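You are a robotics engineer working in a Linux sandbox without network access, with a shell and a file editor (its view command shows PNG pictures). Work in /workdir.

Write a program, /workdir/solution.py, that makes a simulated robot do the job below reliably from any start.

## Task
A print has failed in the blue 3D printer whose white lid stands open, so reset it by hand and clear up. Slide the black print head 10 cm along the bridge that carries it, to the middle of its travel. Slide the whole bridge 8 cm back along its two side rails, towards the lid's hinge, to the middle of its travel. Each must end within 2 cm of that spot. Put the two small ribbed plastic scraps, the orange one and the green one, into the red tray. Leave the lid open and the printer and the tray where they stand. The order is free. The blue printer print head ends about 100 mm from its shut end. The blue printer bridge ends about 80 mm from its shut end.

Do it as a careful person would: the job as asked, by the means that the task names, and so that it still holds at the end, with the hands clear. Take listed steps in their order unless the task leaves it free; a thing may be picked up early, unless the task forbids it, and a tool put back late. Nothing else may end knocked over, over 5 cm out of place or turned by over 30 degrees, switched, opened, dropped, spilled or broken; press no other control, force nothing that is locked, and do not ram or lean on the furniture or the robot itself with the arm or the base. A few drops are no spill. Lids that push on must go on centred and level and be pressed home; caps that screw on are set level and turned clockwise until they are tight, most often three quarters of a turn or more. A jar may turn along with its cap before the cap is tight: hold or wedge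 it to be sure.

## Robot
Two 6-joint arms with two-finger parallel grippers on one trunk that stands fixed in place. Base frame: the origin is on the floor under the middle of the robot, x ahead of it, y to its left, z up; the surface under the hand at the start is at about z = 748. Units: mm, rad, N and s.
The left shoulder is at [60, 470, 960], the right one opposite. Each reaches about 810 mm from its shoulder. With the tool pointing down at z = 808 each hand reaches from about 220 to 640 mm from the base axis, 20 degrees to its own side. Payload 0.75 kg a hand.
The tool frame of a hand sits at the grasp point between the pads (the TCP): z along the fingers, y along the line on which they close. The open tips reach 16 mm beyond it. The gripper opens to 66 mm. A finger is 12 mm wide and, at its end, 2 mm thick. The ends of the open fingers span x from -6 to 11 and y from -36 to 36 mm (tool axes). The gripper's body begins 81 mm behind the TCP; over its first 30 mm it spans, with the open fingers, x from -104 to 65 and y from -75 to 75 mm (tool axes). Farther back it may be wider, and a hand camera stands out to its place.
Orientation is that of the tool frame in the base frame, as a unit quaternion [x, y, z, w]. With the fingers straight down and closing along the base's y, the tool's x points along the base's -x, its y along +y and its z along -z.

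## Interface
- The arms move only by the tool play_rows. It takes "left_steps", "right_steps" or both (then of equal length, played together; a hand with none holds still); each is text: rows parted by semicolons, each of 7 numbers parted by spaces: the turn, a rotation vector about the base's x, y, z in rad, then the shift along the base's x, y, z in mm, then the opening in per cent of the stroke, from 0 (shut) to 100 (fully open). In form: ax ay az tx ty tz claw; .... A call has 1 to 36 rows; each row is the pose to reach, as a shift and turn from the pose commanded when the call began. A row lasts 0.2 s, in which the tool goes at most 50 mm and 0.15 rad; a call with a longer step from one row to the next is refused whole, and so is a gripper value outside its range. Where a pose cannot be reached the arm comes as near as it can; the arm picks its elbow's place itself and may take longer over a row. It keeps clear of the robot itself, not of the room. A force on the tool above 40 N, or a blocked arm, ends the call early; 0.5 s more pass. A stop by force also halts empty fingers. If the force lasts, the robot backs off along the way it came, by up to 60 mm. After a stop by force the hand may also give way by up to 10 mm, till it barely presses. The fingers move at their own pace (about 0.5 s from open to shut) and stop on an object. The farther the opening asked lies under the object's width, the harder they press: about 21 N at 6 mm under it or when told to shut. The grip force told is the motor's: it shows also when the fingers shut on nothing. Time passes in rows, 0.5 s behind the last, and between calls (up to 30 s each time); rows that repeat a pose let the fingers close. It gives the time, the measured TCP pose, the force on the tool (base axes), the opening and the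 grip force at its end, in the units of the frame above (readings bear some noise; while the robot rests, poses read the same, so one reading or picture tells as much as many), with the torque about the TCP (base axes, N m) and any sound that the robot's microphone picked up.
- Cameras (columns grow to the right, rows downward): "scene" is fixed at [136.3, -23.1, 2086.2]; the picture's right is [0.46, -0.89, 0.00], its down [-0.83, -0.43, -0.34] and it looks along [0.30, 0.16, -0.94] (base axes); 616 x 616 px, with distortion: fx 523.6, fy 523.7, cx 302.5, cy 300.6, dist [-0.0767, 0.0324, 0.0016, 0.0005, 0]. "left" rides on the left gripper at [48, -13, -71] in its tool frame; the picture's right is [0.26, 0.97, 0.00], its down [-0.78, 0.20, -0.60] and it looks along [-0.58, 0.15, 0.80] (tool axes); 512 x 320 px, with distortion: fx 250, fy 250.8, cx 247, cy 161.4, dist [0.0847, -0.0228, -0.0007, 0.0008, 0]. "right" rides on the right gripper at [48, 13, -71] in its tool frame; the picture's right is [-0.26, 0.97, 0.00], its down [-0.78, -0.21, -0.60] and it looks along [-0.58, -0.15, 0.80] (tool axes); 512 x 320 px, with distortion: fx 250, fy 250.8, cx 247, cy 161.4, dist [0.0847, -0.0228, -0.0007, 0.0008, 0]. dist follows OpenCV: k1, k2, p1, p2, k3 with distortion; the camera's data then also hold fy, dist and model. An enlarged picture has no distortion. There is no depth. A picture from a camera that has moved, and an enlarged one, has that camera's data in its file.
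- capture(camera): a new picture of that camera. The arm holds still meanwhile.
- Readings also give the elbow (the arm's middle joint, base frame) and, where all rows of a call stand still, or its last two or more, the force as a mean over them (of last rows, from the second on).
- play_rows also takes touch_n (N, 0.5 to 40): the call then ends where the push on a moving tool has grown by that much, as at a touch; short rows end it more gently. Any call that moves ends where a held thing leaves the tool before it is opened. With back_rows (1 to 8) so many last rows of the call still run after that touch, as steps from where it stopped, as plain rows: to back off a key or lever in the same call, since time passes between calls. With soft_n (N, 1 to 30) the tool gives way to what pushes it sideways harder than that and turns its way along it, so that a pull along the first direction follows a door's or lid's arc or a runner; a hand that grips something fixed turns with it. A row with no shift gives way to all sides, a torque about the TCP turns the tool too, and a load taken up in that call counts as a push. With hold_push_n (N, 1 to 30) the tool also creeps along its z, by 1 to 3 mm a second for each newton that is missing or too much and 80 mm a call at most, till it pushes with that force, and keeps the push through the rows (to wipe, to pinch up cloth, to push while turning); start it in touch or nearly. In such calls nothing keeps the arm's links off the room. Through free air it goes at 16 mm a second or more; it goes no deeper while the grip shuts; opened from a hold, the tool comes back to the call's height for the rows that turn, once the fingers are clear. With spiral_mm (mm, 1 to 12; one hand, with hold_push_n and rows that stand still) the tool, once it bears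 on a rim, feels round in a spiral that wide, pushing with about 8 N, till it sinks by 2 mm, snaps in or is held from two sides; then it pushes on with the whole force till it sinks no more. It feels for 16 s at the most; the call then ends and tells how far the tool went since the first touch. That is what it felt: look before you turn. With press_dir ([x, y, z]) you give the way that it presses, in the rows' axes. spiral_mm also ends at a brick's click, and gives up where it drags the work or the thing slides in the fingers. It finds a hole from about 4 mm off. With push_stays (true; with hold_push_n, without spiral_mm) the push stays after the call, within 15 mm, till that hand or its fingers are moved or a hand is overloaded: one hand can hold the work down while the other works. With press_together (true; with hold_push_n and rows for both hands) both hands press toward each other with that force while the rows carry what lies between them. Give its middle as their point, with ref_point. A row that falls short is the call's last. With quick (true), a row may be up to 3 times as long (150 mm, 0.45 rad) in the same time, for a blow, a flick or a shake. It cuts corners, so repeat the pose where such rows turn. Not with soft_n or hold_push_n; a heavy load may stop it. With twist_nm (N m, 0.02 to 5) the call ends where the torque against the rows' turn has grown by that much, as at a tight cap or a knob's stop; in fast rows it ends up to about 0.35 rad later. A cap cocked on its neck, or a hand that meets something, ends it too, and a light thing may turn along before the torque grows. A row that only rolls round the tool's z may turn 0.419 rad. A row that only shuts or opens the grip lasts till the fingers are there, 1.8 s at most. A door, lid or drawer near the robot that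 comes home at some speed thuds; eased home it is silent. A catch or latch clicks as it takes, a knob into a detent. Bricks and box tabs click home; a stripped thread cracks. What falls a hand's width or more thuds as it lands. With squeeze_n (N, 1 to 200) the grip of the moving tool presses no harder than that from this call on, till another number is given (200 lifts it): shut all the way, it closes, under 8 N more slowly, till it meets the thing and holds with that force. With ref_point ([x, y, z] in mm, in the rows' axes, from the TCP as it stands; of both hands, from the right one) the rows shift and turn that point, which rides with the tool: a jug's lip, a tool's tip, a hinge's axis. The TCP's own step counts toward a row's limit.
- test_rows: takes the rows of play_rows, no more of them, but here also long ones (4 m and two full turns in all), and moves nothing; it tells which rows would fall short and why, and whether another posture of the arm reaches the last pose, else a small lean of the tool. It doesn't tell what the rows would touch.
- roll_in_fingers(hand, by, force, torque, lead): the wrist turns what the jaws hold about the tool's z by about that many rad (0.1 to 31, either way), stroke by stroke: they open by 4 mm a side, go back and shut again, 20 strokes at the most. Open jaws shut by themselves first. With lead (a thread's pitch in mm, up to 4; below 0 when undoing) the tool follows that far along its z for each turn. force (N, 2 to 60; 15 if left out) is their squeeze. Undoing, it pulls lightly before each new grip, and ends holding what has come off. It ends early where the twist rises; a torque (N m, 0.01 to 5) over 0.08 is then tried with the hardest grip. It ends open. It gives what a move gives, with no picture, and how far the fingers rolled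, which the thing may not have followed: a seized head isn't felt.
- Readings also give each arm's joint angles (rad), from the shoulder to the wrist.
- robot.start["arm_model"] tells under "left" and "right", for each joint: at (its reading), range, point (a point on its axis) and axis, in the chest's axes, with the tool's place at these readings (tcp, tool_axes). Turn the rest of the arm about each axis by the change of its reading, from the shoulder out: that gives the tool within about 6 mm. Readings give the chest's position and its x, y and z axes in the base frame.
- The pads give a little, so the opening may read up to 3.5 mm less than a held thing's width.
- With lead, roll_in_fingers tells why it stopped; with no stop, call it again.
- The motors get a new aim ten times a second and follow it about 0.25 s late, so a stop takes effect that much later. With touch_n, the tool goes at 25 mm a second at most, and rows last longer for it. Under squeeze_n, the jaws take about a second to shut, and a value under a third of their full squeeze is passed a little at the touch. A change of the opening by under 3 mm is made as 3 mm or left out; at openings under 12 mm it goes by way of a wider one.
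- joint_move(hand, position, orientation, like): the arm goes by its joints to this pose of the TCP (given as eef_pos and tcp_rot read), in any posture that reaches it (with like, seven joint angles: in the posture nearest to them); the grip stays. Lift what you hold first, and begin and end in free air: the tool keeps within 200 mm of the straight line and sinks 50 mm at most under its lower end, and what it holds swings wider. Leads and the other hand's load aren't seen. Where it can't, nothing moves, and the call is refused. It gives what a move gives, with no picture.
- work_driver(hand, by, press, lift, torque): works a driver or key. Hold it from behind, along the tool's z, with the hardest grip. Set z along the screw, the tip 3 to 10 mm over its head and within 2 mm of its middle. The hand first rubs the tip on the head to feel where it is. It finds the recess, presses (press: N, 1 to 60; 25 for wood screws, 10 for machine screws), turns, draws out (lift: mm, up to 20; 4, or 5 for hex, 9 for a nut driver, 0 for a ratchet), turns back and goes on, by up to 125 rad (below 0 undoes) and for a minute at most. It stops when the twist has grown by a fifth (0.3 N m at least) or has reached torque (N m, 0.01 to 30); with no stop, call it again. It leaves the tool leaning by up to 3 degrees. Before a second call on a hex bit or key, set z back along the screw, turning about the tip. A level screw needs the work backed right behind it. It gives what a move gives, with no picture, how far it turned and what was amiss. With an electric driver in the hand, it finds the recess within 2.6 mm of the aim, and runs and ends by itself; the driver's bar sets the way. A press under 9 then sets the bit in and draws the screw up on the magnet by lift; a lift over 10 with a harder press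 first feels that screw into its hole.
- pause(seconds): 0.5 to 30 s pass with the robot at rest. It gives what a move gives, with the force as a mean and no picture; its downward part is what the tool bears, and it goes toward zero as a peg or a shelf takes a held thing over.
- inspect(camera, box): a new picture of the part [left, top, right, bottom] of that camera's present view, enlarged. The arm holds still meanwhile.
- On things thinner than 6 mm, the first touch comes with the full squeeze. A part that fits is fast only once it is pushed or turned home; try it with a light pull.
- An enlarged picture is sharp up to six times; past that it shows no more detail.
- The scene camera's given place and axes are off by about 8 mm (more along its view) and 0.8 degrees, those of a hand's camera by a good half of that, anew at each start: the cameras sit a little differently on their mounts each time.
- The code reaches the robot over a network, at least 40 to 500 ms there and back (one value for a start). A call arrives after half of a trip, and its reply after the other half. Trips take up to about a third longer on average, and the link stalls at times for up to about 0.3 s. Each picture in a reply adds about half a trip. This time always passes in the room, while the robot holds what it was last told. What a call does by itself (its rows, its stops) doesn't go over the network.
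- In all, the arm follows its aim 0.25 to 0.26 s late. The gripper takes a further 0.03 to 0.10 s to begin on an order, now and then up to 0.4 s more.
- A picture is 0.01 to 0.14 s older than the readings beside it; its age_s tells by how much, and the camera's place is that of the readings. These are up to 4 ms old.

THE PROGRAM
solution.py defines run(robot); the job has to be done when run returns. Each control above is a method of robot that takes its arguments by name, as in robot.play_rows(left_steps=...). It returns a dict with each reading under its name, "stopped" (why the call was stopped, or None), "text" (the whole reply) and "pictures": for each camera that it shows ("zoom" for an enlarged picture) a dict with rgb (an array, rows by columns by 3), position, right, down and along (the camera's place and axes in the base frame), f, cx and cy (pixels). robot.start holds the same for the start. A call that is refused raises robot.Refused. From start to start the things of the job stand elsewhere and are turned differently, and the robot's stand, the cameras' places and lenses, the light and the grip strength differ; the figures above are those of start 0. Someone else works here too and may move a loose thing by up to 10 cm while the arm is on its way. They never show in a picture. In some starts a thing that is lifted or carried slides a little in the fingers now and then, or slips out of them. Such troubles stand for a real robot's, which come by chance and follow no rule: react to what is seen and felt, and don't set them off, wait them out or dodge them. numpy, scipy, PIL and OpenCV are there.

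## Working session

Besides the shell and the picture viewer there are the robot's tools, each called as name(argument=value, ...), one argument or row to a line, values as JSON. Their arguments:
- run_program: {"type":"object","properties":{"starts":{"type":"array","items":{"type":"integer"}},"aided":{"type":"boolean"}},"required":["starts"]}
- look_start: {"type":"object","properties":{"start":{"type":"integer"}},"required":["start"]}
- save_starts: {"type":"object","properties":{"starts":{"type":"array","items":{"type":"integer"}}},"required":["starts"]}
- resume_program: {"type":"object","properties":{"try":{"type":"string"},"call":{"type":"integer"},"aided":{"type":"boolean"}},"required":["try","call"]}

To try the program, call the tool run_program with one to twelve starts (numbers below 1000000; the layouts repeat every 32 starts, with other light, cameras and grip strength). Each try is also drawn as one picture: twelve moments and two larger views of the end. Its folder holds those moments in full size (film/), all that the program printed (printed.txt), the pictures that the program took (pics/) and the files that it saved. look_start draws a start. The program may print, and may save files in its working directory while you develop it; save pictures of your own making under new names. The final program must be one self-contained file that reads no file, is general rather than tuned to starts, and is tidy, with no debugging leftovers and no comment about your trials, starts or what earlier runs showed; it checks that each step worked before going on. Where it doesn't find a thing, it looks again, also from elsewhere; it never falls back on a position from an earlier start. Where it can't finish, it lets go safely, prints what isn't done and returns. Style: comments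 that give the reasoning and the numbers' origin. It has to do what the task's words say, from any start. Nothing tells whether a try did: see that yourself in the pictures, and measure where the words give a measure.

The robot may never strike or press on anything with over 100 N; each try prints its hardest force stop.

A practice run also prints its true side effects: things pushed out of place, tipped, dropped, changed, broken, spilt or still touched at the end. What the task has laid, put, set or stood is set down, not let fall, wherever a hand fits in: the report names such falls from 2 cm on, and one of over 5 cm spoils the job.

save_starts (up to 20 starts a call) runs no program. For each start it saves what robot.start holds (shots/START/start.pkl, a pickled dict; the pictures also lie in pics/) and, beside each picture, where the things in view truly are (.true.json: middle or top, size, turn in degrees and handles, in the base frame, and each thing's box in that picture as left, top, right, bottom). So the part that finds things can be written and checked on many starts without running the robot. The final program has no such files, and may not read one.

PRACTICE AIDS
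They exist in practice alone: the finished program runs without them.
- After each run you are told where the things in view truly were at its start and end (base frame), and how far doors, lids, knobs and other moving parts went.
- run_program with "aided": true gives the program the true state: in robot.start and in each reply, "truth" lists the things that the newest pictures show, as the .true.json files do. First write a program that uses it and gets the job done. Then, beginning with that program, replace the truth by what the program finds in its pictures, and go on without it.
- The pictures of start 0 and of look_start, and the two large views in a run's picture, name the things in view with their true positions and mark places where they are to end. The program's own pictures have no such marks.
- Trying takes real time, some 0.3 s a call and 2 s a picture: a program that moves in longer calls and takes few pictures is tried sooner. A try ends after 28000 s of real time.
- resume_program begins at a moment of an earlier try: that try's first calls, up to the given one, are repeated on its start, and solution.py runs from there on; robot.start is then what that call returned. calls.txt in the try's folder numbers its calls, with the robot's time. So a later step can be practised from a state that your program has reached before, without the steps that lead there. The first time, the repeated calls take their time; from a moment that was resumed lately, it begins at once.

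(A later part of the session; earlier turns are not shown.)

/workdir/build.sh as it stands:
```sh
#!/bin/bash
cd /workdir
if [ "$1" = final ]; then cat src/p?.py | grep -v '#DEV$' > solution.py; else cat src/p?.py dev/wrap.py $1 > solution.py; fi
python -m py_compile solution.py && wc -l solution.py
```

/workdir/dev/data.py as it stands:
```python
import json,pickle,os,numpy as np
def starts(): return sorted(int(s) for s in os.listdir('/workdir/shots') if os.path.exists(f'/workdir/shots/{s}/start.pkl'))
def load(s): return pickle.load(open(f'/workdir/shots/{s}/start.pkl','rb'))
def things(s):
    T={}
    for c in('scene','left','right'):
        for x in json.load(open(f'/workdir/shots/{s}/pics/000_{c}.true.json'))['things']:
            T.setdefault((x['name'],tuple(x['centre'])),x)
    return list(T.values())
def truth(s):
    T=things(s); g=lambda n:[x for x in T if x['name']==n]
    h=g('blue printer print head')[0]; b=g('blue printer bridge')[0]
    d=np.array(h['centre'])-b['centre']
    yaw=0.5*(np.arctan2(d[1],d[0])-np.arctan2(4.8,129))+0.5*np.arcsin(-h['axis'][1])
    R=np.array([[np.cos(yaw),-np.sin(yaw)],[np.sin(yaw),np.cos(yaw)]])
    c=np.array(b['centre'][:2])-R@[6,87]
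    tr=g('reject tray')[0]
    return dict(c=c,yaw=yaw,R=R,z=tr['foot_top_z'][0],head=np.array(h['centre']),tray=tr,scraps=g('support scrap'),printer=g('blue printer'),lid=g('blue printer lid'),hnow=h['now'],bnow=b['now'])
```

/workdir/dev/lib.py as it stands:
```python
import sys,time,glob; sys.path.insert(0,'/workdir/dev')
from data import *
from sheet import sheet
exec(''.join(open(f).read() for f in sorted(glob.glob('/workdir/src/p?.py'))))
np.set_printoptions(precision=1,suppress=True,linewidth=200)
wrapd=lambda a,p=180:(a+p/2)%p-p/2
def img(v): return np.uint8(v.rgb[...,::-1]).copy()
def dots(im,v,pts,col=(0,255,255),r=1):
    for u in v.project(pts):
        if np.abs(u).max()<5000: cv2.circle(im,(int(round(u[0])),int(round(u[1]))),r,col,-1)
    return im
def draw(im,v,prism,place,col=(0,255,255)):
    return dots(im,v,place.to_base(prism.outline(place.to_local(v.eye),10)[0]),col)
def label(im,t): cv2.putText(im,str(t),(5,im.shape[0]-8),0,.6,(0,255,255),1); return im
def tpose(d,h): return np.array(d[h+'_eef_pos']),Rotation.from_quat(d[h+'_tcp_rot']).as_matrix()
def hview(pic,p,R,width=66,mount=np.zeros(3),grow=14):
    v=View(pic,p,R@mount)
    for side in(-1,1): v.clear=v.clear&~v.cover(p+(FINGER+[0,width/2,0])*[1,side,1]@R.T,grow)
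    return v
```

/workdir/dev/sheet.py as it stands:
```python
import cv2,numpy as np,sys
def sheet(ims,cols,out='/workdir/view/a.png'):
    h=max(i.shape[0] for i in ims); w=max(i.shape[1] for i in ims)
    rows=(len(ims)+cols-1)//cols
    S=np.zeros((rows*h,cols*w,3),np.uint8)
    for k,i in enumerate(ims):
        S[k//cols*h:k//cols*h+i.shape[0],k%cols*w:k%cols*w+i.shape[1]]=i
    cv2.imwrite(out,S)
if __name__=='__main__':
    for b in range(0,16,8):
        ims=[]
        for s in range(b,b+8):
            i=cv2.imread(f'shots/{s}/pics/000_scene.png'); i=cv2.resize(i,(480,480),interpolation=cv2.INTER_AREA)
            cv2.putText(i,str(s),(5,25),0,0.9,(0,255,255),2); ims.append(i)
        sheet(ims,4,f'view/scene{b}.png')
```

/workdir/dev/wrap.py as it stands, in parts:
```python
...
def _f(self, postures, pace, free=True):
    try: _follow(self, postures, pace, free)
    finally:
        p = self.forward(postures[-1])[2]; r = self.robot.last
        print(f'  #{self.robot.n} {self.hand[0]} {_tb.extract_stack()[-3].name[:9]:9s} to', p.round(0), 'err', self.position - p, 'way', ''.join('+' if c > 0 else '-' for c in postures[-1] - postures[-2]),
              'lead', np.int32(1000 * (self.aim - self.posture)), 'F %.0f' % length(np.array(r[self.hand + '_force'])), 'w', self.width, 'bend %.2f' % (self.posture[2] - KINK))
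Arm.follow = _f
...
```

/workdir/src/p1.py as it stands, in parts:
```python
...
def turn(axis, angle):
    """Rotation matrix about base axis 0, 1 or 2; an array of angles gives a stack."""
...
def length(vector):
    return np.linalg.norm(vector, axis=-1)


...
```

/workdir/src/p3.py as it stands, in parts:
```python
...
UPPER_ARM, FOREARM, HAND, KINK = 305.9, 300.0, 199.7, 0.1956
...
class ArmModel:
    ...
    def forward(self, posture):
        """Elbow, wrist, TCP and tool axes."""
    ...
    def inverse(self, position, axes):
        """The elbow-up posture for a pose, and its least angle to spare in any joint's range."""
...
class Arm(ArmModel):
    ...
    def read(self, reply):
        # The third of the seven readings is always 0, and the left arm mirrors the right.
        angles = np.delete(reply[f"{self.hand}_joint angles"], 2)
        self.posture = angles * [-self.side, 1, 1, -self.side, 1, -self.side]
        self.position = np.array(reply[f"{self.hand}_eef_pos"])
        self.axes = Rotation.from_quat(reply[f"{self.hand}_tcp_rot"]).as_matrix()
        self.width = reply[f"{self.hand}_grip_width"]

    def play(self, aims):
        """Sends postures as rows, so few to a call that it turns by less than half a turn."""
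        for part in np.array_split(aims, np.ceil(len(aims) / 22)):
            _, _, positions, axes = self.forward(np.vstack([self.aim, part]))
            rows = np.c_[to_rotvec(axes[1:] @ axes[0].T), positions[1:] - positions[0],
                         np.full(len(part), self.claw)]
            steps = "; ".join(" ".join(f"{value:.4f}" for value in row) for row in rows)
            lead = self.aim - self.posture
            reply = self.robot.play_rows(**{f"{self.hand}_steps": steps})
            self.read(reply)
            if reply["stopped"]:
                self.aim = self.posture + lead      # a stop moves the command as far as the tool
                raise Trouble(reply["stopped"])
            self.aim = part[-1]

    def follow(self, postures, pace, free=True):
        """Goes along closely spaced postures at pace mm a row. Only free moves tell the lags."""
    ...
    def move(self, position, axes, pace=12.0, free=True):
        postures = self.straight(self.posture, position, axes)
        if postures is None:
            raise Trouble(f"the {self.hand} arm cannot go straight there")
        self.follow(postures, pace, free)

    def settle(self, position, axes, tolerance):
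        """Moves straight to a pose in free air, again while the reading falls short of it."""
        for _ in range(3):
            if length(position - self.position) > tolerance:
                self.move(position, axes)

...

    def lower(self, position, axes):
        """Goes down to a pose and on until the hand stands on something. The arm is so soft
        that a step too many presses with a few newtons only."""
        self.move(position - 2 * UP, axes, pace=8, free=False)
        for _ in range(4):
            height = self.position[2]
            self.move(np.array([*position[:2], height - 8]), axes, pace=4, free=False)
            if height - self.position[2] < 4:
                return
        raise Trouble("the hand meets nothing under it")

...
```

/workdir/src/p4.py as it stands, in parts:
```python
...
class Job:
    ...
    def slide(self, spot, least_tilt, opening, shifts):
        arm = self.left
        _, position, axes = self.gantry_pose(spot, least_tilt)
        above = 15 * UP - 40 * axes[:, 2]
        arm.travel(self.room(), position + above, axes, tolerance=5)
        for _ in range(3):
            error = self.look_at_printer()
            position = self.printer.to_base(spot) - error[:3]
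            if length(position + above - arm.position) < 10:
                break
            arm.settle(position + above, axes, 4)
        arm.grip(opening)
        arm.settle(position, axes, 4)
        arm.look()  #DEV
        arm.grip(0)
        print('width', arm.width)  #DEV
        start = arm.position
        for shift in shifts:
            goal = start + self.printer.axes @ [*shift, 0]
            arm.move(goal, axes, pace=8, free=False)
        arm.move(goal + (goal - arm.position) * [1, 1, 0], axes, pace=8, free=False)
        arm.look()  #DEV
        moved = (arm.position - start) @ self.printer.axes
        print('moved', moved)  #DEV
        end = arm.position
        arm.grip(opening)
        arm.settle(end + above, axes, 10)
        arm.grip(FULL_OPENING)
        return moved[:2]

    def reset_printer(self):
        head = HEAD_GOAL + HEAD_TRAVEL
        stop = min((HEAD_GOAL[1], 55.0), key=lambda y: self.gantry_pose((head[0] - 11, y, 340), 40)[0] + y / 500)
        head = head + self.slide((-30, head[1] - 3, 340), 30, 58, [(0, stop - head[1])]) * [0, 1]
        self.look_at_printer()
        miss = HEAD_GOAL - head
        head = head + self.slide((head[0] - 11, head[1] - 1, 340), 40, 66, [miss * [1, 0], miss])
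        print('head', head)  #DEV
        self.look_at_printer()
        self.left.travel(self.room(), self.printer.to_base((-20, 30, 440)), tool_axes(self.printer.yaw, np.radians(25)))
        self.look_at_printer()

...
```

run_program(
  starts=[0,4],
  aided=true,
)

```text
start 0: the program ran to its end; ended at 177 s after 114 calls; force stops 5, the hardest at 43 N; side effects: none; picture: runs/010_start0/film.png
truly, at the start (base frame, mm): blue printer print head middle [673.0, 471.0, 1074.0], slid to 0.0 (shut 0.0, open 200.0); blue printer bridge middle [544.0, 465.0, 1080.0], slid to 160.0 (shut 0.0, open 165.0); support scrap middle [344.0, -41.0, 756.0], turned 154.0 degrees; reject tray middle [566.0, -50.0, 768.0], turned 104.0 degrees; support scrap middle [509.0, -195.0, 756.0], turned -116.0 degrees; blue printer lid middle [541.0, 170.0, 1266.0], turned to 100.0 degrees (shut 0.0, open 100.0); filament spool middle [381.0, 376.0, 894.0], turned -89.0 degrees; blue printer lift frame middle [584.0, 312.0, 1077.0], slid to 0.4 (shut 0.0, open 144.0); blue printer door middle [520.0, 540.0, 983.0], turned to 0.0 degrees (shut 0.0, open 110.0); blue printer middle [539.0, 378.0, 928.0], turned -179.0 degrees
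truly, at the end (base frame, mm): blue printer print head middle [574.0, 399.0, 1072.0], slid to 99.7 (shut 0.0, open 200.0); blue printer bridge middle [545.0, 394.0, 1078.0], slid to 88.6 (shut 0.0, open 165.0); support scrap middle [569.0, -64.0, 760.0], turned -155.0 degrees; reject tray middle [566.0, -44.0, 768.0], turned 104.0 degrees; support scrap middle [438.0, -152.0, 756.0], turned -110.0 degrees; printer mains cord middle [427.0, 161.0, 767.0]; filament spool middle [381.0, 376.0, 894.0], turned -89.0 degrees
truly, parts that move: blue printer print head slides from 0 (shut) to 200 (open) mm: 0 at the start, 0 to 99.7 on the way, 99.7 at the end; blue printer bridge slides from 0 (shut) to 165 (open) mm: 160 at the start, 81.1 to 162.4 on the way, 88.6 at the end; blue printer lid turns from 0 (shut) to 100 (open) degrees: 100 at the start, 100 to 100 on the way, 100 at the end; blue printer lift frame slides from 0 (shut) to 144 (open) mm: 0.4 at the start, 0.4 to 2.2 on the way, 2.2 at the end; blue printer door turns from 0 (shut) to 110 (open) degrees: 0 at the start, 0 to 0 on the way, 0 at the end

start 4: the program ran to its end; ended at 146 s after 86 calls; force stops 1, the hardest at 40 N; side effects: none; picture: runs/010_start4/film.png
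truly, at the start (base frame, mm): blue printer print head middle [682.0, 594.0, 1082.0], slid to 0.0 (shut 0.0, open 200.0); blue printer bridge middle [553.0, 582.0, 1088.0], slid to 160.0 (shut 0.0, open 165.0); support scrap middle [367.0, 64.0, 764.0], turned 53.0 degrees; reject tray middle [650.0, 107.0, 776.0], turned 106.0 degrees; support scrap middle [464.0, 72.0, 764.0], turned -82.0 degrees; blue printer lid middle [564.0, 286.0, 1274.0], turned to 100.0 degrees (shut 0.0, open 100.0); blue printer lift frame middle [601.0, 430.0, 1085.0], slid to 0.4 (shut 0.0, open 144.0)
truly, at the end (base frame, mm): blue printer print head middle [685.0, 523.0, 1080.0], slid to 0.7 (shut 0.0, open 200.0); blue printer bridge middle [558.0, 511.0, 1086.0], slid to 89.2 (shut 0.0, open 165.0); support scrap middle [626.0, 164.0, 768.0], turned 27.0 degrees; reject tray middle [675.0, 101.0, 776.0], turned 92.0 degrees; support scrap middle [615.0, 112.0, 771.0], turned -88.0 degrees
truly, parts that move: blue printer print head slides from 0 (shut) to 200 (open) mm: 0 at the start, 0 to 0.7 on the way, 0.7 at the end; blue printer bridge slides from 0 (shut) to 165 (open) mm: 160 at the start, 86.7 to 165 on the way, 89.2 at the end; blue printer lid turns from 0 (shut) to 100 (open) degrees: 100 at the start, 100 to 100 on the way, 100 at the end; blue printer lift frame slides from 0 (shut) to 144 (open) mm: 0.4 at the start, 0.4 to 2.2 on the way, 2.2 at the end; blue printer door turns from 0 (shut) to 110 (open) degrees: 0 at the start, 0 to 0 on the way, 0 at the end
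```

```bash
cd /workdir && sed 's/  */ /g' runs/010_start0/printed.txt | cut -c1-260
```

```text
printer [556.2 397.7 742. 1.5]
 #1 l locate_pr to [ 285. 450. 1262.] err [ 2.5 -1.3 -4.1] way +----+ lead [ -1 -15 0 9 -11 -4] F 8 w 66.0 bend 1.05
 #2 pic0 left [('print head', 0.0), ('bridge', 160.0), ('lift frame', 0.4)]
printer [546. 386.5 740.3 1.5] cam [ 1.4 1.8 0.5 -1.5 0.3 2. ] mount [ 1.3 -3.5 -4.6]
 #3 l locate_pr to [ 375. 432. 1240.] err [-0.9 1.9 -0.5] way -+-+-- lead [-14 9 -10 14 -3 -12] F 18 w 66.0 bend 0.93
 #4 pic1 left [('print head', 0.0), ('bridge', 160.0), ('lift frame', 0.4)]
printer [546.3 384.9 737.7 1.4] cam [-0.5 1.2 2.6 -1.7 0.4 1.9] mount [-0.2 -1. 0.7]
gantry [40. 0.] spare 0.40
gantry [40. 0.] spare 0.44
gantry [30. 0.] spare 0.86
 #5 l slide to [ 494. 472. 1127.] err [-0.1 0.7 -1.4] way +++--+ lead [ -5 6 0 13 -6 -12] F 8 w 66.0 bend 1.33
 #6 pic2 left [('print head', 0.0), ('bridge', 160.0), ('lift frame', 0.4)]
printer [545.9 382.2 736.2 1.1] cam [-0.1 3.3 3.3 -2. 1.4 0.4] mount [-0.3 -1. 0. ]
 #8 l settle to [ 514. 467. 1073.] err [-0.2 -2.5 0.8] way -+++-- lead [ -9 8 -1 17 -6 -18] F 7 w 58.0 bend 1.44
 #9 pic3 left [('print head', 0.0), ('bridge', 160.0), ('lift frame', 0.4)]
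width 30.0
 #11 l slide to [ 516. 384. 1072.] err [-0.5 3. 0.2] way -+-++- lead [-10 14 -19 5 4 -26] F 16 w 30.0 bend 1.40
 #12 l slide to [ 517. 381. 1072.] err [-1. 2.3 0.1] way -+--+- lead [-10 13 -18 2 2 -26] F 18 w 30.0 bend 1.40
 #13 pic4 left [('print head', 0.0), ('bridge', 81.5), ('lift frame', 1.4)]
moved [ -0.5 -80.7 0.1]
 #15 l settle to [ 496. 382. 1122.] err [ 1.9 -0.1 -6.5] way ----++ lead [ -6 -19 -26 4 17 -6] F 9 w 58.0 bend 1.31
 #17 pic5 left [('print head', 0.0), ('bridge', 81.1), ('lift frame', 1.5)]
printer [546.6 380.7 736.8 0.9] cam [-0.8 1.2 -0.8 -2.1 0.9 4.4] mount [-0.3 -0.9 0.6]
gantry [40. 0.] spare 0.39
 #18 l slide to [ 645. 392. 1122.] err [ 0.6 -2.5 -0.8] way ++--++ lead [ 0 6 -23 3 5 -5] F 25 w 66.0 bend 0.78
 #19 pic6 left [('print head', 0.0), ('bridge', 81.1), ('lift frame', 1.5)]
printer [547. 380.3 737.5 0.9] cam [-0.4 -0. -1.5 -3.4 1.6 0.8] mount [-0.3 -0.9 0.6]
 #21 l settle to [ 671. 392. 1079.] err [-0.1 0.5 -3.4] way ++-+-- lead [ -3 7 -23 12 4 -11] F 11 w 66.0 bend 0.80
 #22 pic7 left [('print head', 0.0), ('bridge', 81.1), ('lift frame', 1.5)]
width 40.6
 #24 l slide to [ 572. 391. 1073.] err [ 4.2 4.6 -1.2] way --++-- lead [-13 -26 -2 0 19 -40] F 28 w 45.6 bend 1.35
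 #25 l slide to [ 572. 392. 1073.] err [ 1.4 3.8 -1.5] way ----+- lead [ -9 -22 -6 -13 21 -35] F 14 w 45.7 bend 1.35
 #26 l slide to [ 570. 388. 1073.] err [ 0.9 7. -1.6] way --+-+- lead [-17 -19 -8 -4 20 -45] F 24 w 45.5 bend 1.36
 #27 pic8 left [('print head', 99.6), ('bridge', 89.1), ('lift frame', 2.2)]
moved [-100.4 4. -1.6]
 #29 l settle to [ 545. 394. 1117.] err [ 2.1 -0.8 3.2] way ----+- lead [ -4 -25 -23 0 14 -7] F 9 w 66.0 bend 1.30
head [34.6 14.8]
 #31 pic9 left [('print head', 99.7), ('bridge', 88.6), ('lift frame', 2.2)]
printer [547.7 378.3 737.9 0.6] cam [-1.2 2.1 -0.2 -2.5 1.1 5.5] mount [-0.3 -1. 0. ]
 #32 l reset_pri to [ 527. 408. 1178.] err [ 0.7 -1.9 -0. ] way ++--++ lead [ 0 8 -26 0 19 0] F 21 w 66.0 bend 0.82
 #33 pic10 left [('print head', 99.7), ('bridge', 88.6), ('lift frame', 2.2)]
printer [548. 378.6 738.4 0.6] cam [-0.3 -1. -1.8 -1.9 -0. 1.1] mount [-0.3 -1. -0. ]
 #34 l park to [ 108. 347. 1137.] err [-2.6 6.8 6.1] way --+-+- lead [-14 -1 10 3 0 -3] F 10 w 66.0 bend 1.69
 #35 pic11 scene 
 #36 pic12 scene 
tray [572.9 -51.6 738.7 104.1]
orange [349.5 -43.1 738.4 156. ] [32. 22. 15.] scale 0.95 misfit 0.032
green [ 517.4 -197.9 738.4 64. ] [32. 22. 15.] scale 0.97 misfit 0.049
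release left cost 3.46 gap 30 [40. 20.] [34.4 48.7 0. 0. ] bend 0.72 [ 42.8 41.5 59. 97.6 9.9 70.9 12.4 132.1]
release right cost 0.69 gap 0 [-20. -0.] [-17.2 31.5 0. 0. ] bend 0.84 [ 12.2 228.4 273.1 13.9 53.4 57.4 10.6 66.3]
grasp left cost 0.19 [180. 0. 15. 0.]
grasp right cost 0.16 [0. 0. 0. 0.]
grasp right cost 0.42 [180. 0. 10. 0.]
 #38 r pick to [332. -35. 874.] err [-2.4 -5.1 -3.4] way ++--++ lead [ -2 4 -20 9 -1 -3] F 21 w 66.0 bend 1.09
 #39 pic13 right 
orange [345.4 -47.7 738.4 148. ] [32. 22. 15.] scale 1.07 misfit 0.012 mount [ 3.6 -1.4 -5.1]
grasp right cost 0.31 [180. 0. 10. 0.]
 #40 r pick to [339. -44. 805.] err [-4.3 0.6 -0.1] way -++--+ lead [ -7 1 3 8 -14 -1] F 7 w 66.0 bend 1.13
 #41 pic14 right 
orange [350.6 -51.8 738.4 148. ] [32. 22. 15.] scale 1.16 misfit 0.028 mount [ 3.6 -1.1 -5.1]
grasp right cost 0.17 [180. 0. 10. 0.]
 #42 r lower to [352. -53. 754.] err [-4. 3.5 11.6] way -++--- lead [-16 26 0 6 -30 -8] F 25 w 66.0 bend 1.15
 #43 r lower to [352. -53. 757.] err [-4. 3.6 8. ] way -+---- lead [-16 17 -11 5 -28 -10] F 26 w 66.0 bend 1.15
 #44 pic15 right 
Trying again: stopped in row 1 (right hand): the force on the tool passed its limit at 40 N (the readings are from after the stop); the commanded pose is now the measured one
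 #47 r park to [ 192. -470. 1137.] err [-0.7 2.3 17.1] way -+-++- lead [-21 -10 46 -2 -47 -20] F 8 w 65.8 bend 1.64
 #48 pic16 scene 
tray [572.3 -51.3 738.8 104.1]
orange [338.1 -66.2 738.4 156. ] [32. 22. 15.] scale 0.95 misfit 0.029
green [ 516.9 -197.6 738.4 64. ] [32. 22. 15.] scale 0.97 misfit 0.049
release left cost 3.44 gap 30 [40. 20.] [34.4 48.7 0. 0. ] bend 0.72 [ 42.9 41.7 58.8 97.6 9.9 70.9 12.4 132.2]
release right cost 0.68 gap 0 [-20. 0.] [-17.2 31.5 0. 0. ] bend 0.84 [ 12.4 228.3 272.9 13.9 53.4 57.3 10.6 66.2]
grasp left cost 0.21 [180. 0. 20. 0.]
grasp right cost 0.16 [0. 0. 0. 0.]
grasp right cost 0.42 [180. 0. 10. 0.]
 #50 r pick to [320. -58. 874.] err [-7.4 0. 11.6] way ++--++ lead [-15 26 -2 4 -42 -5] F 19 w 65.8 bend 1.25
 #51 pic17 right 
orange [333.2 -71.5 738.4 148. ] [32. 22. 15.] scale 1.06 misfit 0.042 mount [ 3.6 -1.4 -5.1]
grasp right cost 0.31 [180. 0. 10. 0.]
 #52 r pick to [327. -68. 805.] err [-1.1 -4.4 3.7] way -+---+ lead [-22 31 4 7 -44 -13] F 7 w 65.8 bend 1.28
 #53 pic18 right 
orange [339.4 -74.5 738.4 148. ] [32. 22. 15.] scale 1.15 misfit 0.027 mount [ 3.6 -1.4 -5.1]
grasp right cost 0.17 [180. 0. 10. 0.]
 #54 r lower to [341. -75. 754.] err [-2.9 0. 11.5] way -+---- lead [-25 59 -9 0 -63 -10] F 26 w 66.0 bend 1.30
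 #55 r lower to [341. -75. 757.] err [-2.6 -0.2 8. ] way -+---+ lead [-25 54 -9 2 -56 -15] F 22 w 66.1 bend 1.30
 #56 pic19 right 
 #58 r settle to [339. -76. 819.] err [ 1.3 -4.4 -8.1] way +--++- lead [-12 -12 -9 7 -34 -18] F 9 w 22.1 bend 1.29
 #59 r settle to [339. -76. 819.] err [-0.8 0.5 1.3] way +--+++ lead [-13 -11 -8 9 -38 -12] F 9 w 22.1 bend 1.28
release right cost 0.49 gap 0 [-20. 0.] [-17.2 31.5 0. 21.5] bend 0.84 [ 17.7 228.3 269.6 16.3 57.4 57.3 13.3 68.8]
 #60 r set_down to [575. -71. 815.] err [-0.7 -7.8 -5.7] way -+-+-- lead [-13 44 -55 18 -7 -24] F 25 w 22.1 bend 0.89
 #61 r settle to [575. -71. 815.] err [4.9 1.1 0.2] way ++-++- lead [ -6 42 -55 13 0 -22] F 27 w 22.1 bend 0.85
 #62 r settle to [575. -71. 815.] err [0.3 0.9 0.2] way +---++ lead [ -8 34 -51 6 1 -12] F 23 w 22.1 bend 0.84
 #63 pic20 right 
 #64 r lower to [575. -71. 763.] err [ 1. -0.7 8.4] way -+---+ lead [-10 64 -58 13 1 -15] F 13 w 22.4 bend 0.86
 #65 r lower to [575. -71. 763.] err [ 1.3 -0. 7.6] way ++-++- lead [ -7 59 -64 17 8 -23] F 27 w 22.1 bend 0.85
 #66 pic21 right 
 #68 r settle to [575. -71. 815.] err [1. 0.3 4.5] way +--++- lead [ -7 -7 -45 11 -5 -12] F 9 w 38.2 bend 0.84
 #70 r set_down to [551. -81. 858.] err [-5.3 -4.9 -9.5] way +-+-++ lead [ -6 -8 -19 3 -9 -12] F 26 w 66.0 bend 1.02
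 #71 pic22 right 
tray [571.8 -52. 741.7 99.6]
orange [581.2 -69.7 742.4 16. ] [32. 22. 15.] scale 1.11 misfit 0.040
 #72 r park to [ 192. -470. 1137.] err [ 2.1 2.3 26.4] way ----+- lead [-20 -19 55 -3 -48 -19] F 9 w 66.0 bend 1.60
 #73 pic23 scene 
tray [573.3 -44.4 738.6 104. ]
orange [577.4 -64.2 742.4 24. ] [32. 22. 15.] scale 1.07 misfit 0.025
green [ 517.7 -196.8 738.4 64. ] [32. 22. 15.] scale 0.97 misfit 0.049
 #74 pic24 scene 
tray [572.9 -45.6 738.8 103.9]
orange [577. -65. 742.4 24. ] [32. 22. 15.] scale 1.08 misfit 0.027
green [ 517.2 -197.4 738.4 64. ] [32. 22. 15.] scale 0.97 misfit 0.049
release left cost 3.34 gap 30 [40. 20.] [34.4 48.7 0. 0. ] bend 0.76 [42.9 40.2 56.6 97.3 9.9 71.1 12.5 35.2]
release right cost 1.60 gap 12 [40. 20.] [-0. 31.5 0. 0. ] bend 0.78 [ 24.3 187.3 215.3 61.5 15.8 70.3 6.8 21.6]
grasp left cost inf [ 0. -15. -30. -16.]
grasp right cost 0.16 [180. 0. 0. 0.]
grasp right cost 0.31 [ 0. 0. 20. 0.]
 #76 r pick to [ 499. -235. 869.] err [-10.1 -3.6 -7.7] way ++-+-- lead [ -2 42 -30 -2 -23 -16] F 15 w 66.0 bend 1.47
 #77 pic25 right 
green [ 513.3 -191.7 738.4 56. ] [32. 22. 15.] scale 0.96 misfit 0.054 mount [ 3.8 -1.3 -5. ]
grasp right cost 0.33 [ 0. 0. 20. 0.]
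 #78 r pick to [ 504. -206. 803.] err [-1.8 -0.9 -0.4] way ++---+ lead [ -3 48 -40 -8 -19 -1] F 17 w 66.0 bend 1.45
 #79 pic26 right 
Trying again: the green scrap is no longer there
 #80 r park to [ 192. -470. 1137.] err [ 6.8 -1. 26.2] way ----+- lead [-20 -16 49 -1 -45 -16] F 10 w 66.0 bend 1.61
 #81 pic27 scene 
tray [572.8 -45.4 738.8 103.9]
orange [576.1 -64.7 742.4 24. ] [32. 22. 15.] scale 1.05 misfit 0.034
green [ 445.4 -152.8 738.4 68. ] [32. 22. 15.] scale 0.97 misfit 0.045
release left cost 3.33 gap 30 [40. 20.] [34.4 48.7 0. 0. ] bend 0.76 [42.9 40.2 56.6 97.3 10. 71.1 12.5 34.9]
release right cost 1.60 gap 12 [40. 20.] [-0. 31.5 0. 0. ] bend 0.78 [ 24.3 187.1 215.1 61.5 15.8 70.3 6.8 21.3]
grasp left cost inf [ 0. -15. -30. -16.]
grasp right cost 0.16 [0. 0. 0. 0.]
grasp right cost 0.33 [ 0. 0. 15. 0.]
 #83 r pick to [ 434. -181. 872.] err [-10.3 -6.6 -9.7] way ++-+-- lead [ -6 47 -28 5 -30 -23] F 15 w 66.0 bend 1.54
 #84 r settle to [ 434. -181. 872.] err [ 3.7 -1.2 -0.7] way ---+-- lead [ -7 37 -21 -3 -29 -10] F 13 w 66.0 bend 1.50
 #85 pic28 right 
green [ 438.1 -148. 738.4 64. ] [32. 22. 15.] scale 0.97 misfit 0.026 mount [ 4. -1. -4.8]
grasp right cost 0.25 [ 0. 0. 15. 0.]
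 #86 r pick to [ 433. -159. 804.] err [2.6 0.8 1.6] way ++---+ lead [ -3 46 -17 -7 -26 -5] F 6 w 66.0 bend 1.51
 #87 pic29 right 
green [ 444.1 -147. 738.4 60. ] [32. 22. 15.] scale 1.16 misfit 0.027 mount [ 4. -1. -4.8]
grasp right cost 0.25 [ 0. 0. 15. 0.]
 #88 r lower to [ 444. -147. 754.] err [-8.4 -7.5 14.1] way ++---+ lead [ -3 46 -17 -7 -26 -5] F 5 w 66.0 bend 1.49
Trying again: stopped in row 7 (right hand): the force on the tool passed its limit at 40 N (the readings are from after the stop); the commanded pose is now the measured one
 #89 r park to [ 192. -470. 1137.] err [10. 4. 29.1] way ----+- lead [-60 -36 91 11 -53 -59] F 10 w 66.0 bend 1.60
 #90 pic30 scene 
tray [573.6 -44.5 738.5 103.9]
orange [577.4 -64.1 742.4 24. ] [32. 22. 15.] scale 1.07 misfit 0.022
green [ 446.1 -152.3 738.4 68. ] [32. 22. 15.] scale 0.97 misfit 0.045
release left cost 3.34 gap 30 [40. 20.] [34.4 48.7 0. 0. ] bend 0.76 [42.6 39.7 56.3 97.3 10. 71.1 12.5 35.1]
release right cost 1.63 gap 12 [40. 20.] [-0. 31.5 0. 0. ] bend 0.77 [ 24. 186.3 214.7 61.5 15.8 70.3 6.8 21.4]
grasp left cost inf [ 0. -15. -30. -16.]
grasp right cost 0.16 [0. 0. 0. 0.]
grasp right cost 0.33 [ 0. 0. 15. 0.]
 #92 r pick to [ 435. -181. 872.] err [-9.4 -7.5 -5.5] way ++-+-- lead [ 0 55 -6 -3 -41 -20] F 16 w 66.0 bend 1.53
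 #93 pic31 right 
green [ 439.6 -149.4 738.4 64. ] [32. 22. 15.] scale 0.97 misfit 0.053 mount [ 4. -1. -4.8]
grasp right cost 0.25 [ 0. 0. 15. 0.]
 #94 r pick to [ 434. -161. 804.] err [-2.9 -0.4 -0.6] way ++---+ lead [ 0 60 -20 0 -35 -14] F 15 w 66.0 bend 1.53
 #95 pic32 right 
green [ 445. -146.9 738.4 60. ] [32. 22. 15.] scale 1.18 misfit 0.032 mount [ 4. -1. -4.8]
grasp right cost 0.25 [ 0. 0. 15. 0.]
 #96 r lower to [ 445. -146. 754.] err [-4.2 -3. 14.1] way ++---+ lead [ 0 60 -20 0 -35 -14] F 11 w 66.0 bend 1.47
Trying again: stopped in row 7 (right hand): the force on the tool passed its limit at 40 N (the readings are from after the stop); the commanded pose is now the measured one
 #97 r park to [ 192. -470. 1137.] err [ 9. -2.6 39.8] way ----+- lead [-44 -48 127 13 -75 -50] F 9 w 66.0 bend 1.56
 #98 pic33 scene 
tray [572.1 -45.5 739. 104.1]
orange [575.8 -64.9 742.4 24. ] [32. 22. 15.] scale 1.06 misfit 0.030
green [ 444.9 -153. 738.4 68. ] [32. 22. 15.] scale 0.97 misfit 0.045
release left cost 3.31 gap 30 [40. 20.] [34.4 48.7 0. 0. ] bend 0.76 [43.1 40.7 56.6 97.4 9.9 71. 12.5 35.2]
release right cost 1.59 gap 12 [40. 20.] [-0. 31.5 0. 0. ] bend 0.79 [ 24.5 187.3 215.1 61.5 15.8 70.3 6.8 21.6]
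grasp left cost inf [ 0. -15. -30. -16.]
grasp right cost 0.16 [0. 0. 0. 0.]
grasp right cost 0.33 [ 0. 0. 15. 0.]
 #100 r pick to [ 434. -181. 872.] err [-8.9 -7.9 -3.9] way ++-+-- lead [ 3 69 -2 2 -61 -32] F 14 w 66.0 bend 1.53
 #101 pic34 right 
green [ 439.6 -149. 738.4 60. ] [32. 22. 15.] scale 0.98 misfit 0.045 mount [ 4. -1. -4.8]
grasp right cost 0.32 [ 0. 0. 15. 0.]
 #102 r pick to [ 433. -160. 804.] err [-1.3 2.1 1.7] way ++---+ lead [ 0 77 -13 8 -46 -32] F 6 w 66.0 bend 1.53
 #103 pic35 right 
green [ 444.5 -148.2 738.4 60. ] [32. 22. 15.] scale 1.16 misfit 0.034 mount [ 4.1 -1. -5.4]
grasp right cost 0.18 [ 0. 0. 15. 0.]
 #104 r lower to [ 445. -148. 754.] err [-7.5 -6.2 14. ] way ++-+-- lead [ 0 77 -13 8 -46 -32] F 7 w 66.0 bend 1.50
Trying again: stopped in row 7 (right hand): the force on the tool passed its limit at 40 N (the readings are from after the stop); the commanded pose is now the measured one
 #105 r park to [ 192. -470. 1137.] err [15.8 1.5 47.4] way ----+- lead [-74 -71 163 24 -81 -86] F 9 w 66.0 bend 1.53
 #106 pic36 scene 
tray [572.5 -45.6 738.9 104. ]
orange [576.4 -65.2 742.4 24. ] [32. 22. 15.] scale 1.06 misfit 0.029
green [ 445.3 -153.4 738.4 72. ] [32. 22. 15.] scale 0.98 misfit 0.042
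release left cost 3.33 gap 30 [40. 20.] [34.4 48.7 0. 0. ] bend 0.76 [43. 40.5 56.7 97.4 9.9 71.1 12.5 35.3]
release right cost 1.59 gap 12 [40. 20.] [-0. 31.5 0. 0. ] bend 0.78 [ 24.4 187.4 215.3 61.5 15.8 70.3 6.8 21.7]
grasp left cost inf [ 0. -15. -30. -16.]
grasp right cost 0.16 [0. 0. 0. 0.]
grasp right cost 0.35 [ 0. 0. 15. 0.]
 #108 r pick to [ 436. -182. 872.] err [-6.8 -7. -5.3] way ++-+-- lead [ 5 75 14 5 -73 -48] F 16 w 66.0 bend 1.51
 #109 pic37 right 
green [ 438.3 -149.2 738.4 64. ] [32. 22. 15.] scale 0.94 misfit 0.044 mount [ 4.1 -1. -5.4]
grasp right cost 0.32 [ 0. 0. 15. 0.]
 #110 r pick to [ 433. -160. 804.] err [5.5 7.9 9.9] way ++---+ lead [ 2 88 4 8 -59 -37] F 7 w 66.0 bend 1.51
 #111 r settle to [ 433. -160. 804.] err [10.6 1.8 3.5] way -++-+- lead [ -4 88 -8 11 -49 -49] F 11 w 66.0 bend 1.51
 #112 r settle to [ 433. -160. 804.] err [2.9 1.6 1.8] way +++++- lead [ 0 86 0 11 -47 -46] F 3 w 66.0 bend 1.51
 #113 pic38 right 
green [ 443.9 -147.1 738.4 60. ] [32. 22. 15.] scale 1.16 misfit 0.028 mount [ 4.3 -1.2 -5.2]
grasp right cost 0.25 [ 0. 0. 15. 0.]
 #114 r lower to [ 444. -147. 754.] err [-15.4 -14.6 13.9] way ++---+ lead [ 0 86 0 11 -47 -46] F 4 w 66.0 bend 1.53
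Trying again: stopped in row 8 (right hand): the force on the tool passed its limit at 43 N (the readings are from after the stop); the commanded pose is now the measured one
it did not get there
calls 114 pics 39 t 176.9 cpu 22
 
```

```bash
cd /workdir && sed 's/  */ /g' runs/010_start4/printed.txt | grep -v "^grasp\|^release" | cut -c1-200 | head -64; cd dev; python -c "
from lib import *
t=truth(4); print(t['c'],t['z'],np.degrees(t['yaw']))"
```

```text
printer [540.3 502.2 745. 3.8]
 #1 l locate_pr to [ 267. 544. 1265.] err [-4.7 -1.8 -2.1] way ++---+ lead [ -9 14 -18 9 -4 -5] F 18 w 66.0 bend 1.06
 #2 pic0 left [('print head', 0.0), ('bridge', 160.0), ('lift frame', 0.4)]
printer [554. 501.9 748.1 3.8] cam [-2.2 0.3 -2.6 -1.3 0.8 -3. ] mount [-4.1 -1.3 1.1]
 #3 l locate_pr to [ 381. 541. 1248.] err [ 2. 1.9 -1.6] way -+-+-- lead [-12 12 -21 16 3 -7] F 23 w 66.0 bend 0.83
 #4 pic1 left [('print head', 0.0), ('bridge', 160.0), ('lift frame', 0.4)]
printer [554. 501.8 748. 3.9] cam [-0.1 0.4 0.2 -1.4 1.8 -2.4] mount [-3.3 -0.9 0.3]
gantry [40. 0.] spare 0.32
gantry [40. 0.] spare 0.30
gantry [30. 0.] spare 0.91
 #5 l slide to [ 498. 587. 1138.] err [-1. -3.2 -3.9] way +++--+ lead [-2 10 -4 6 -7 -9] F 9 w 66.0 bend 1.21
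 #6 l settle to [ 498. 587. 1138.] err [ 1.5 -0. -0.4] way +----- lead [ -4 0 -21 12 -3 -12] F 16 w 66.0 bend 1.20
 #7 pic2 left [('print head', 0.0), ('bridge', 160.0), ('lift frame', 0.4)]
printer [554.3 501.8 748.5 3.9] cam [-0.2 -0.2 -1. -0.9 1.8 -0.3] mount [-3.7 -1.1 0.7]
 #9 l settle to [ 519. 588. 1089.] err [ 1.2 -5.1 4.6] way -+++-+ lead [ -2 18 -5 18 2 -15] F 12 w 57.4 bend 1.30
 #10 l settle to [ 519. 588. 1089.] err [ 1.5 -5.3 3.3] way ++-++- lead [ 6 25 -9 19 6 -17] F 13 w 57.0 bend 1.30
 #11 l settle to [ 519. 588. 1089.] err [ 2.4 -5.4 -2.3] way ++-++- lead [ 17 21 -13 26 7 -9] F 17 w 56.4 bend 1.30
 #12 pic3 left [('print head', 0.0), ('bridge', 160.0), ('lift frame', 0.5)]
width 30.6
 #14 l slide to [ 526. 503. 1085.] err [-0.4 9.5 -0.2] way --++-- lead [-18 -4 0 15 -1 -29] F 18 w 30.3 bend 1.35
 #15 l slide to [ 527. 493. 1085.] err [-0. 9.9 -0.1] way --++-- lead [-16 -6 0 6 -1 -26] F 13 w 30.1 bend 1.35
 #16 pic4 left [('print head', 0.0), ('bridge', 86.8), ('lift frame', 1.9)]
moved [ 0.4 -79.6 -0.1]
 #18 l settle to [ 507. 502. 1134.] err [ 3.4 11.7 -10.6] way +---++ lead [ -6 -25 -25 9 9 -12] F 10 w 58.2 bend 1.25
 #19 l settle to [ 507. 502. 1134.] err [0.4 3.8 0.7] way ----++ lead [-11 -27 -23 9 8 -12] F 10 w 58.2 bend 1.25
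 #21 pic5 left [('print head', 0.0), ('bridge', 86.7), ('lift frame', 2.0)]
printer [554.4 501.9 748.7 3.9] cam [-0.1 -0.1 -0.5 -1.4 2.7 -0.7] mount [-3.7 -1.1 0.7]
gantry [40. 0.] spare 0.31
 #22 l slide to [ 652. 519. 1134.] err [ 2.6 -0. -11.3] way ++--++ lead [ -5 7 -28 12 8 -10] F 30 w 66.0 bend 0.71
 #23 l settle to [ 652. 519. 1134.] err [ 1.9 1.3 -2.5] way +--+++ lead [ -4 -34 -24 16 11 -12] F 24 w 66.0 bend 0.70
 #24 pic6 left [('print head', 0.0), ('bridge', 86.7), ('lift frame', 2.0)]
printer [555.1 501.4 750. 3.9] cam [-0.8 -0. -3.1 -1.1 3.2 0.2] mount [-3.7 -1.1 0.7]
 #26 l settle to [ 679. 521. 1093.] err [-0.4 -2.3 -1.9] way -+---- lead [ -6 5 -25 8 -2 -9] F 29 w 66.0 bend 0.70
 #27 pic7 left [('print head', 0.0), ('bridge', 86.7), ('lift frame', 2.0)]
width 41.1
 #29 l slide to [ 580. 512. 1092.] err [98.9 7.4 0.6] way +-+--+ lead [ -6 3 -25 4 7 0] F 29 w 41.1 bend 0.74
stopped in row 5 (left hand): the force on the tool passed its limit at 40 N (the readings are from after the stop); the commanded pose is now the measured one
 #31 l settle to [ 660. 518. 1150.] err [-1.8 -0.5 2.6] way ---++- lead [ -6 -25 -31 11 13 -5] F 11 w 66.0 bend 0.59
 #32 l park to [ 108. 347. 1137.] err [-3.2 6.8 13.6] way --+-+- lead [ 18 -4 33 -5 -23 25] F 13 w 66.0 bend 1.67
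 #33 pic8 scene 
 #34 pic9 scene 
tray [654.3 103.9 751.3 106.8]
orange [369. 58.7 750. 56. ] [32. 22. 15.] scale 0.88 misfit 0.034
green [466.6 66.9 750. 100. ] [32. 22. 15.] scale 0.85 misfit 0.015
 #36 l pick to [352. 33. 883.] err [-1. -3.6 7.7] way ++--+- lead [ 12 27 -49 -12 -1 7] F 27 w 66.0 bend 0.81
 #37 pic10 left [('print head', 0.7), ('bridge', 89.2), ('lift frame', 2.0)]
orange [374.3 61.4 750. 60. ] [32. 22. 15.] scale 0.88 misfit 0.036 mount [-3.7 -0.8 1.2]
 #38 l pick to [368. 51. 816.] err [-14.7 14.5 -15.8] way +++--- lead [ 12 22 -17 -12 -16 11] F 8 w 66.0 bend 0.95
 #39 l settle to [368. 51. 816.] err [ 7.2 0.7 -1. ] way +--+-+ lead [ 11 -5 -39 -6 -12 9] F 11 w 66.0 bend 0.89
 #40 l settle to [368. 51. 816.] err [ 0.1 7.6 -6.6] way --+-++ lead [ 10 -20 -16 -13 -11 13] F 26 w 66.0 bend 0.91
 #41 l settle to [368. 51. 816.] err [ 2.6 1.9 -1.4] way -----+ lead [ 6 -28 -29 -13 -20 15] F 7 w 66.0 bend 0.89
 #42 pic11 left [('print head', 0.7), ('bridge', 89.2), ('lift frame', 2.0)]
orange [371.2 64.1 750. 60. ] [32. 22. 15.] scale 0.99 misfit 0.046 mount [-4.1 -0.7 0.9]
 #43 l lower to [371. 65. 765.] err [ 0.5 -2.6 8.4] way ++++-- lead [ 12 35 -10 -6 -29 14] F 22 w 64.3 bend 0.98
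 #44 l lower to [371. 65. 766.] err [ 0.3 -2.5 8. ] way ++++-+ lead [ 14 37 -13 -6 -26 18] F 23 w 64.5 bend 0.99
 #45 pic12 left [('print head', 0.7), ('bridge', 89.2), ('lift frame', 2.0)]
 #47 l settle to [376. 61. 827.] err [-0.1 0.7 -0.4] way +---++ lead [ 11 -20 -47 -14 6 17] F 10 w 19.8 bend 0.94
 #48 l set_down to [620. 135. 828.] err [2.1 1.2 1. ] way ++-+-+ lead [ 7 32 -63 -10 0 24] F 31 w 19.8 bend 0.58
 #49 pic13 left [('print head', 0.7), ('bridge', 89.2), ('lift frame', 2.2)]
 #50 l settle to [620. 135. 790.] err [3.7 1.4 5.6] way -+-+-- lead [ 2 48 -80 -22 21 40] F 10 w 19.6 bend 0.58
 #51 l settle to [620. 135. 790.] err [ 2. 1.1 -0.7] way -+--++ lead [ 0 52 -94 -25 24 37] F 31 w 19.6 bend 0.57
 #52 pic14 left [('print head', 0.7), ('bridge', 89.2), ('lift frame', 2.2)]
 #54 l settle to [620. 135. 828.] err [ 2.1 -3.3 9.4] way +---++ lead [ 7 -15 -76 -20 18 27] F 10 w 35.7 bend 0.54
 #56 l set_down to [590. 124. 866.] err [ -6.3 2.3 -12.3] way --+++- lead [ 0 -19 -38 -6 15 11] F 33 w 65.7 bend 0.71
[552.  494.8] 756.0 3.311702775177512
```

View /workdir/runs/010_start4/film.png

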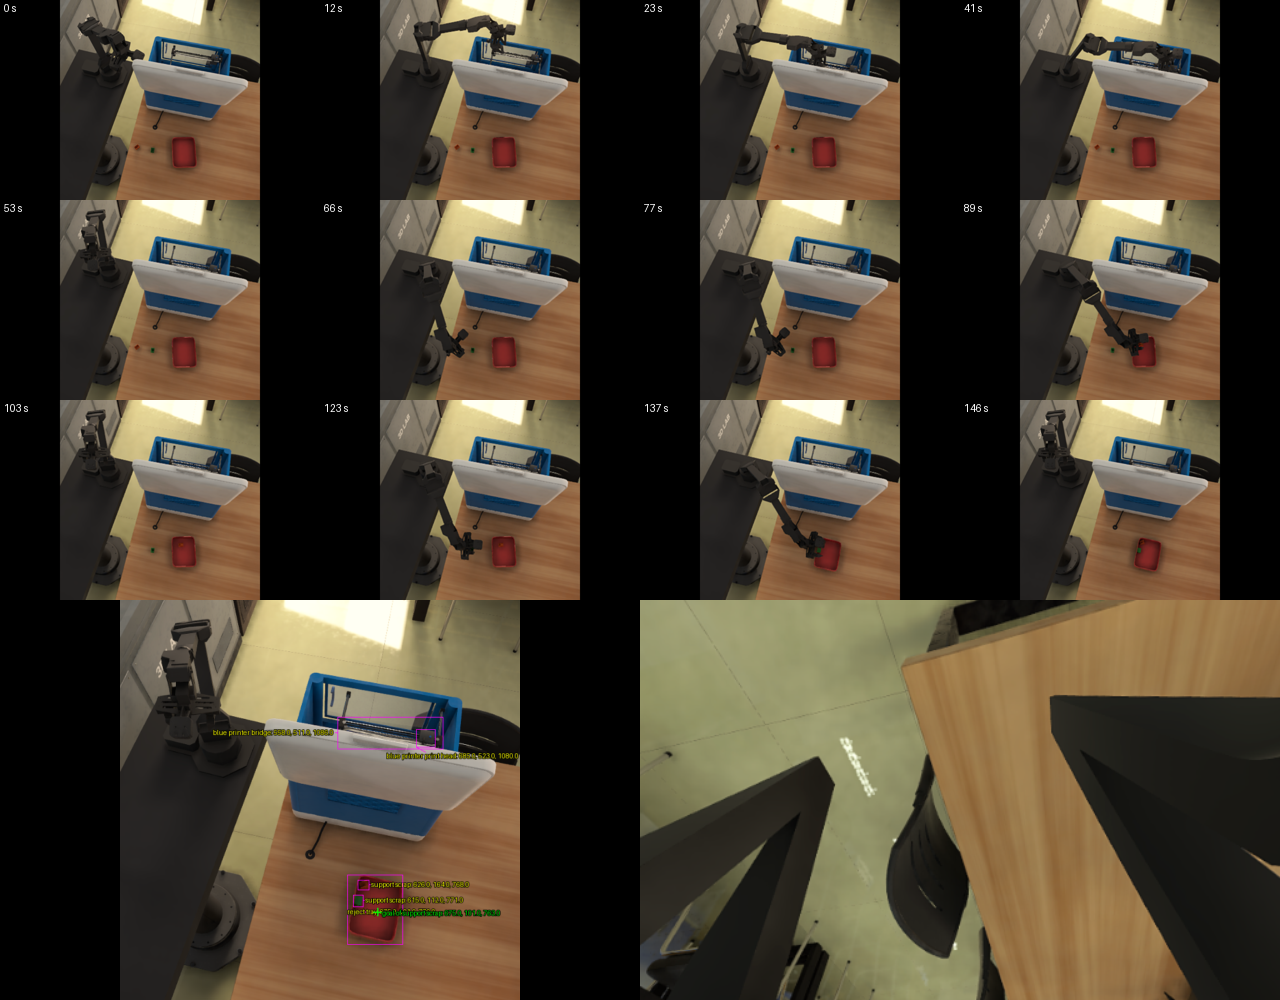

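```bash
cd /workdir && python - <<'E'
s=open('src/p3.py').read()
s=s.replace('''            lead = self.aim - self.posture
            reply''','''            reply''').replace('''self.aim = self.posture + lead      # a stop moves the command as far as the tool''','''self.aim = self.posture         # a stop makes the measured pose the commanded one''')
s=s.replace('''    def lower(self, position, axes):''','''    def drag(self, position):
        """Moves the TCP straight by tilting the hand about its closing line, while the elbow
        all but stands. Folding a stretched arm instead would add the friction of shoulder and
        elbow to a reading of some 30 N, and any load would then trip the force stop."""
        _, wrist, here, axes = self.forward(self.posture)
        tilts = np.linspace(-0.4, 0.8, 25)
        postures = []
        for share in np.linspace(0, 1, 200):
            point = here + share * (position - here)
            spans = length(point - HAND * (axes @ turn(1, tilts))[..., 2] - self.shoulder)
            tilt = np.interp(length(wrist - self.shoulder) + 2 * share ** 0.3, spans, tilts)
            postures.append(self.inverse(point, axes @ turn(1, tilt))[0])
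        self.follow(np.array(postures), pace=8, free=False)

    def lower(self, position, axes):''')
open('src/p3.py','w').write(s)
s=open('src/p4.py').read()
s=s.replace('''        for shift in shifts:
            goal = start + self.printer.axes @ [*shift, 0]
            arm.move(goal, axes, pace=8, free=False)
        arm.move(goal + (goal - arm.position) * [1, 1, 0], axes, pace=8, free=False)
''','''        go = arm.drag if least_tilt > 30 else lambda p: arm.move(p, axes, pace=8, free=False)
        for shift in shifts:
            aim = goal = start + self.printer.axes @ [*shift, 0]
            for _ in range(3):
                if length((goal - arm.position)[:2]) > 4:
                    go(aim)
                    aim = aim + np.clip(goal - arm.position, -12, 12) * [1, 1, 0]
''').replace("(-30, head[1] - 3, 340), 30, 58","(-35, head[1] - 8, 347), 30, 54").replace("head[1] - 1, 340","head[1] - 3, 346").replace("head[0] - 11","head[0] - 15")
s=s.replace("arm.settle(end + above, axes, 10)","arm.settle(end + above, arm.axes, 10)")
open('src/p4.py','w').write(s)
s=open('dev/wrap.py').read()
s=s.replace("""'F %.0f' % length(np.array(r[self.hand + '_force']))""","""'F', np.int32(r[self.hand + '_force'])""")
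open('dev/wrap.py','w').write(s)
E
echo "COLOURS = ()" > dev/only_printer.py; ./build.sh dev/only_printer.py
```

```text
1102 solution.py
```

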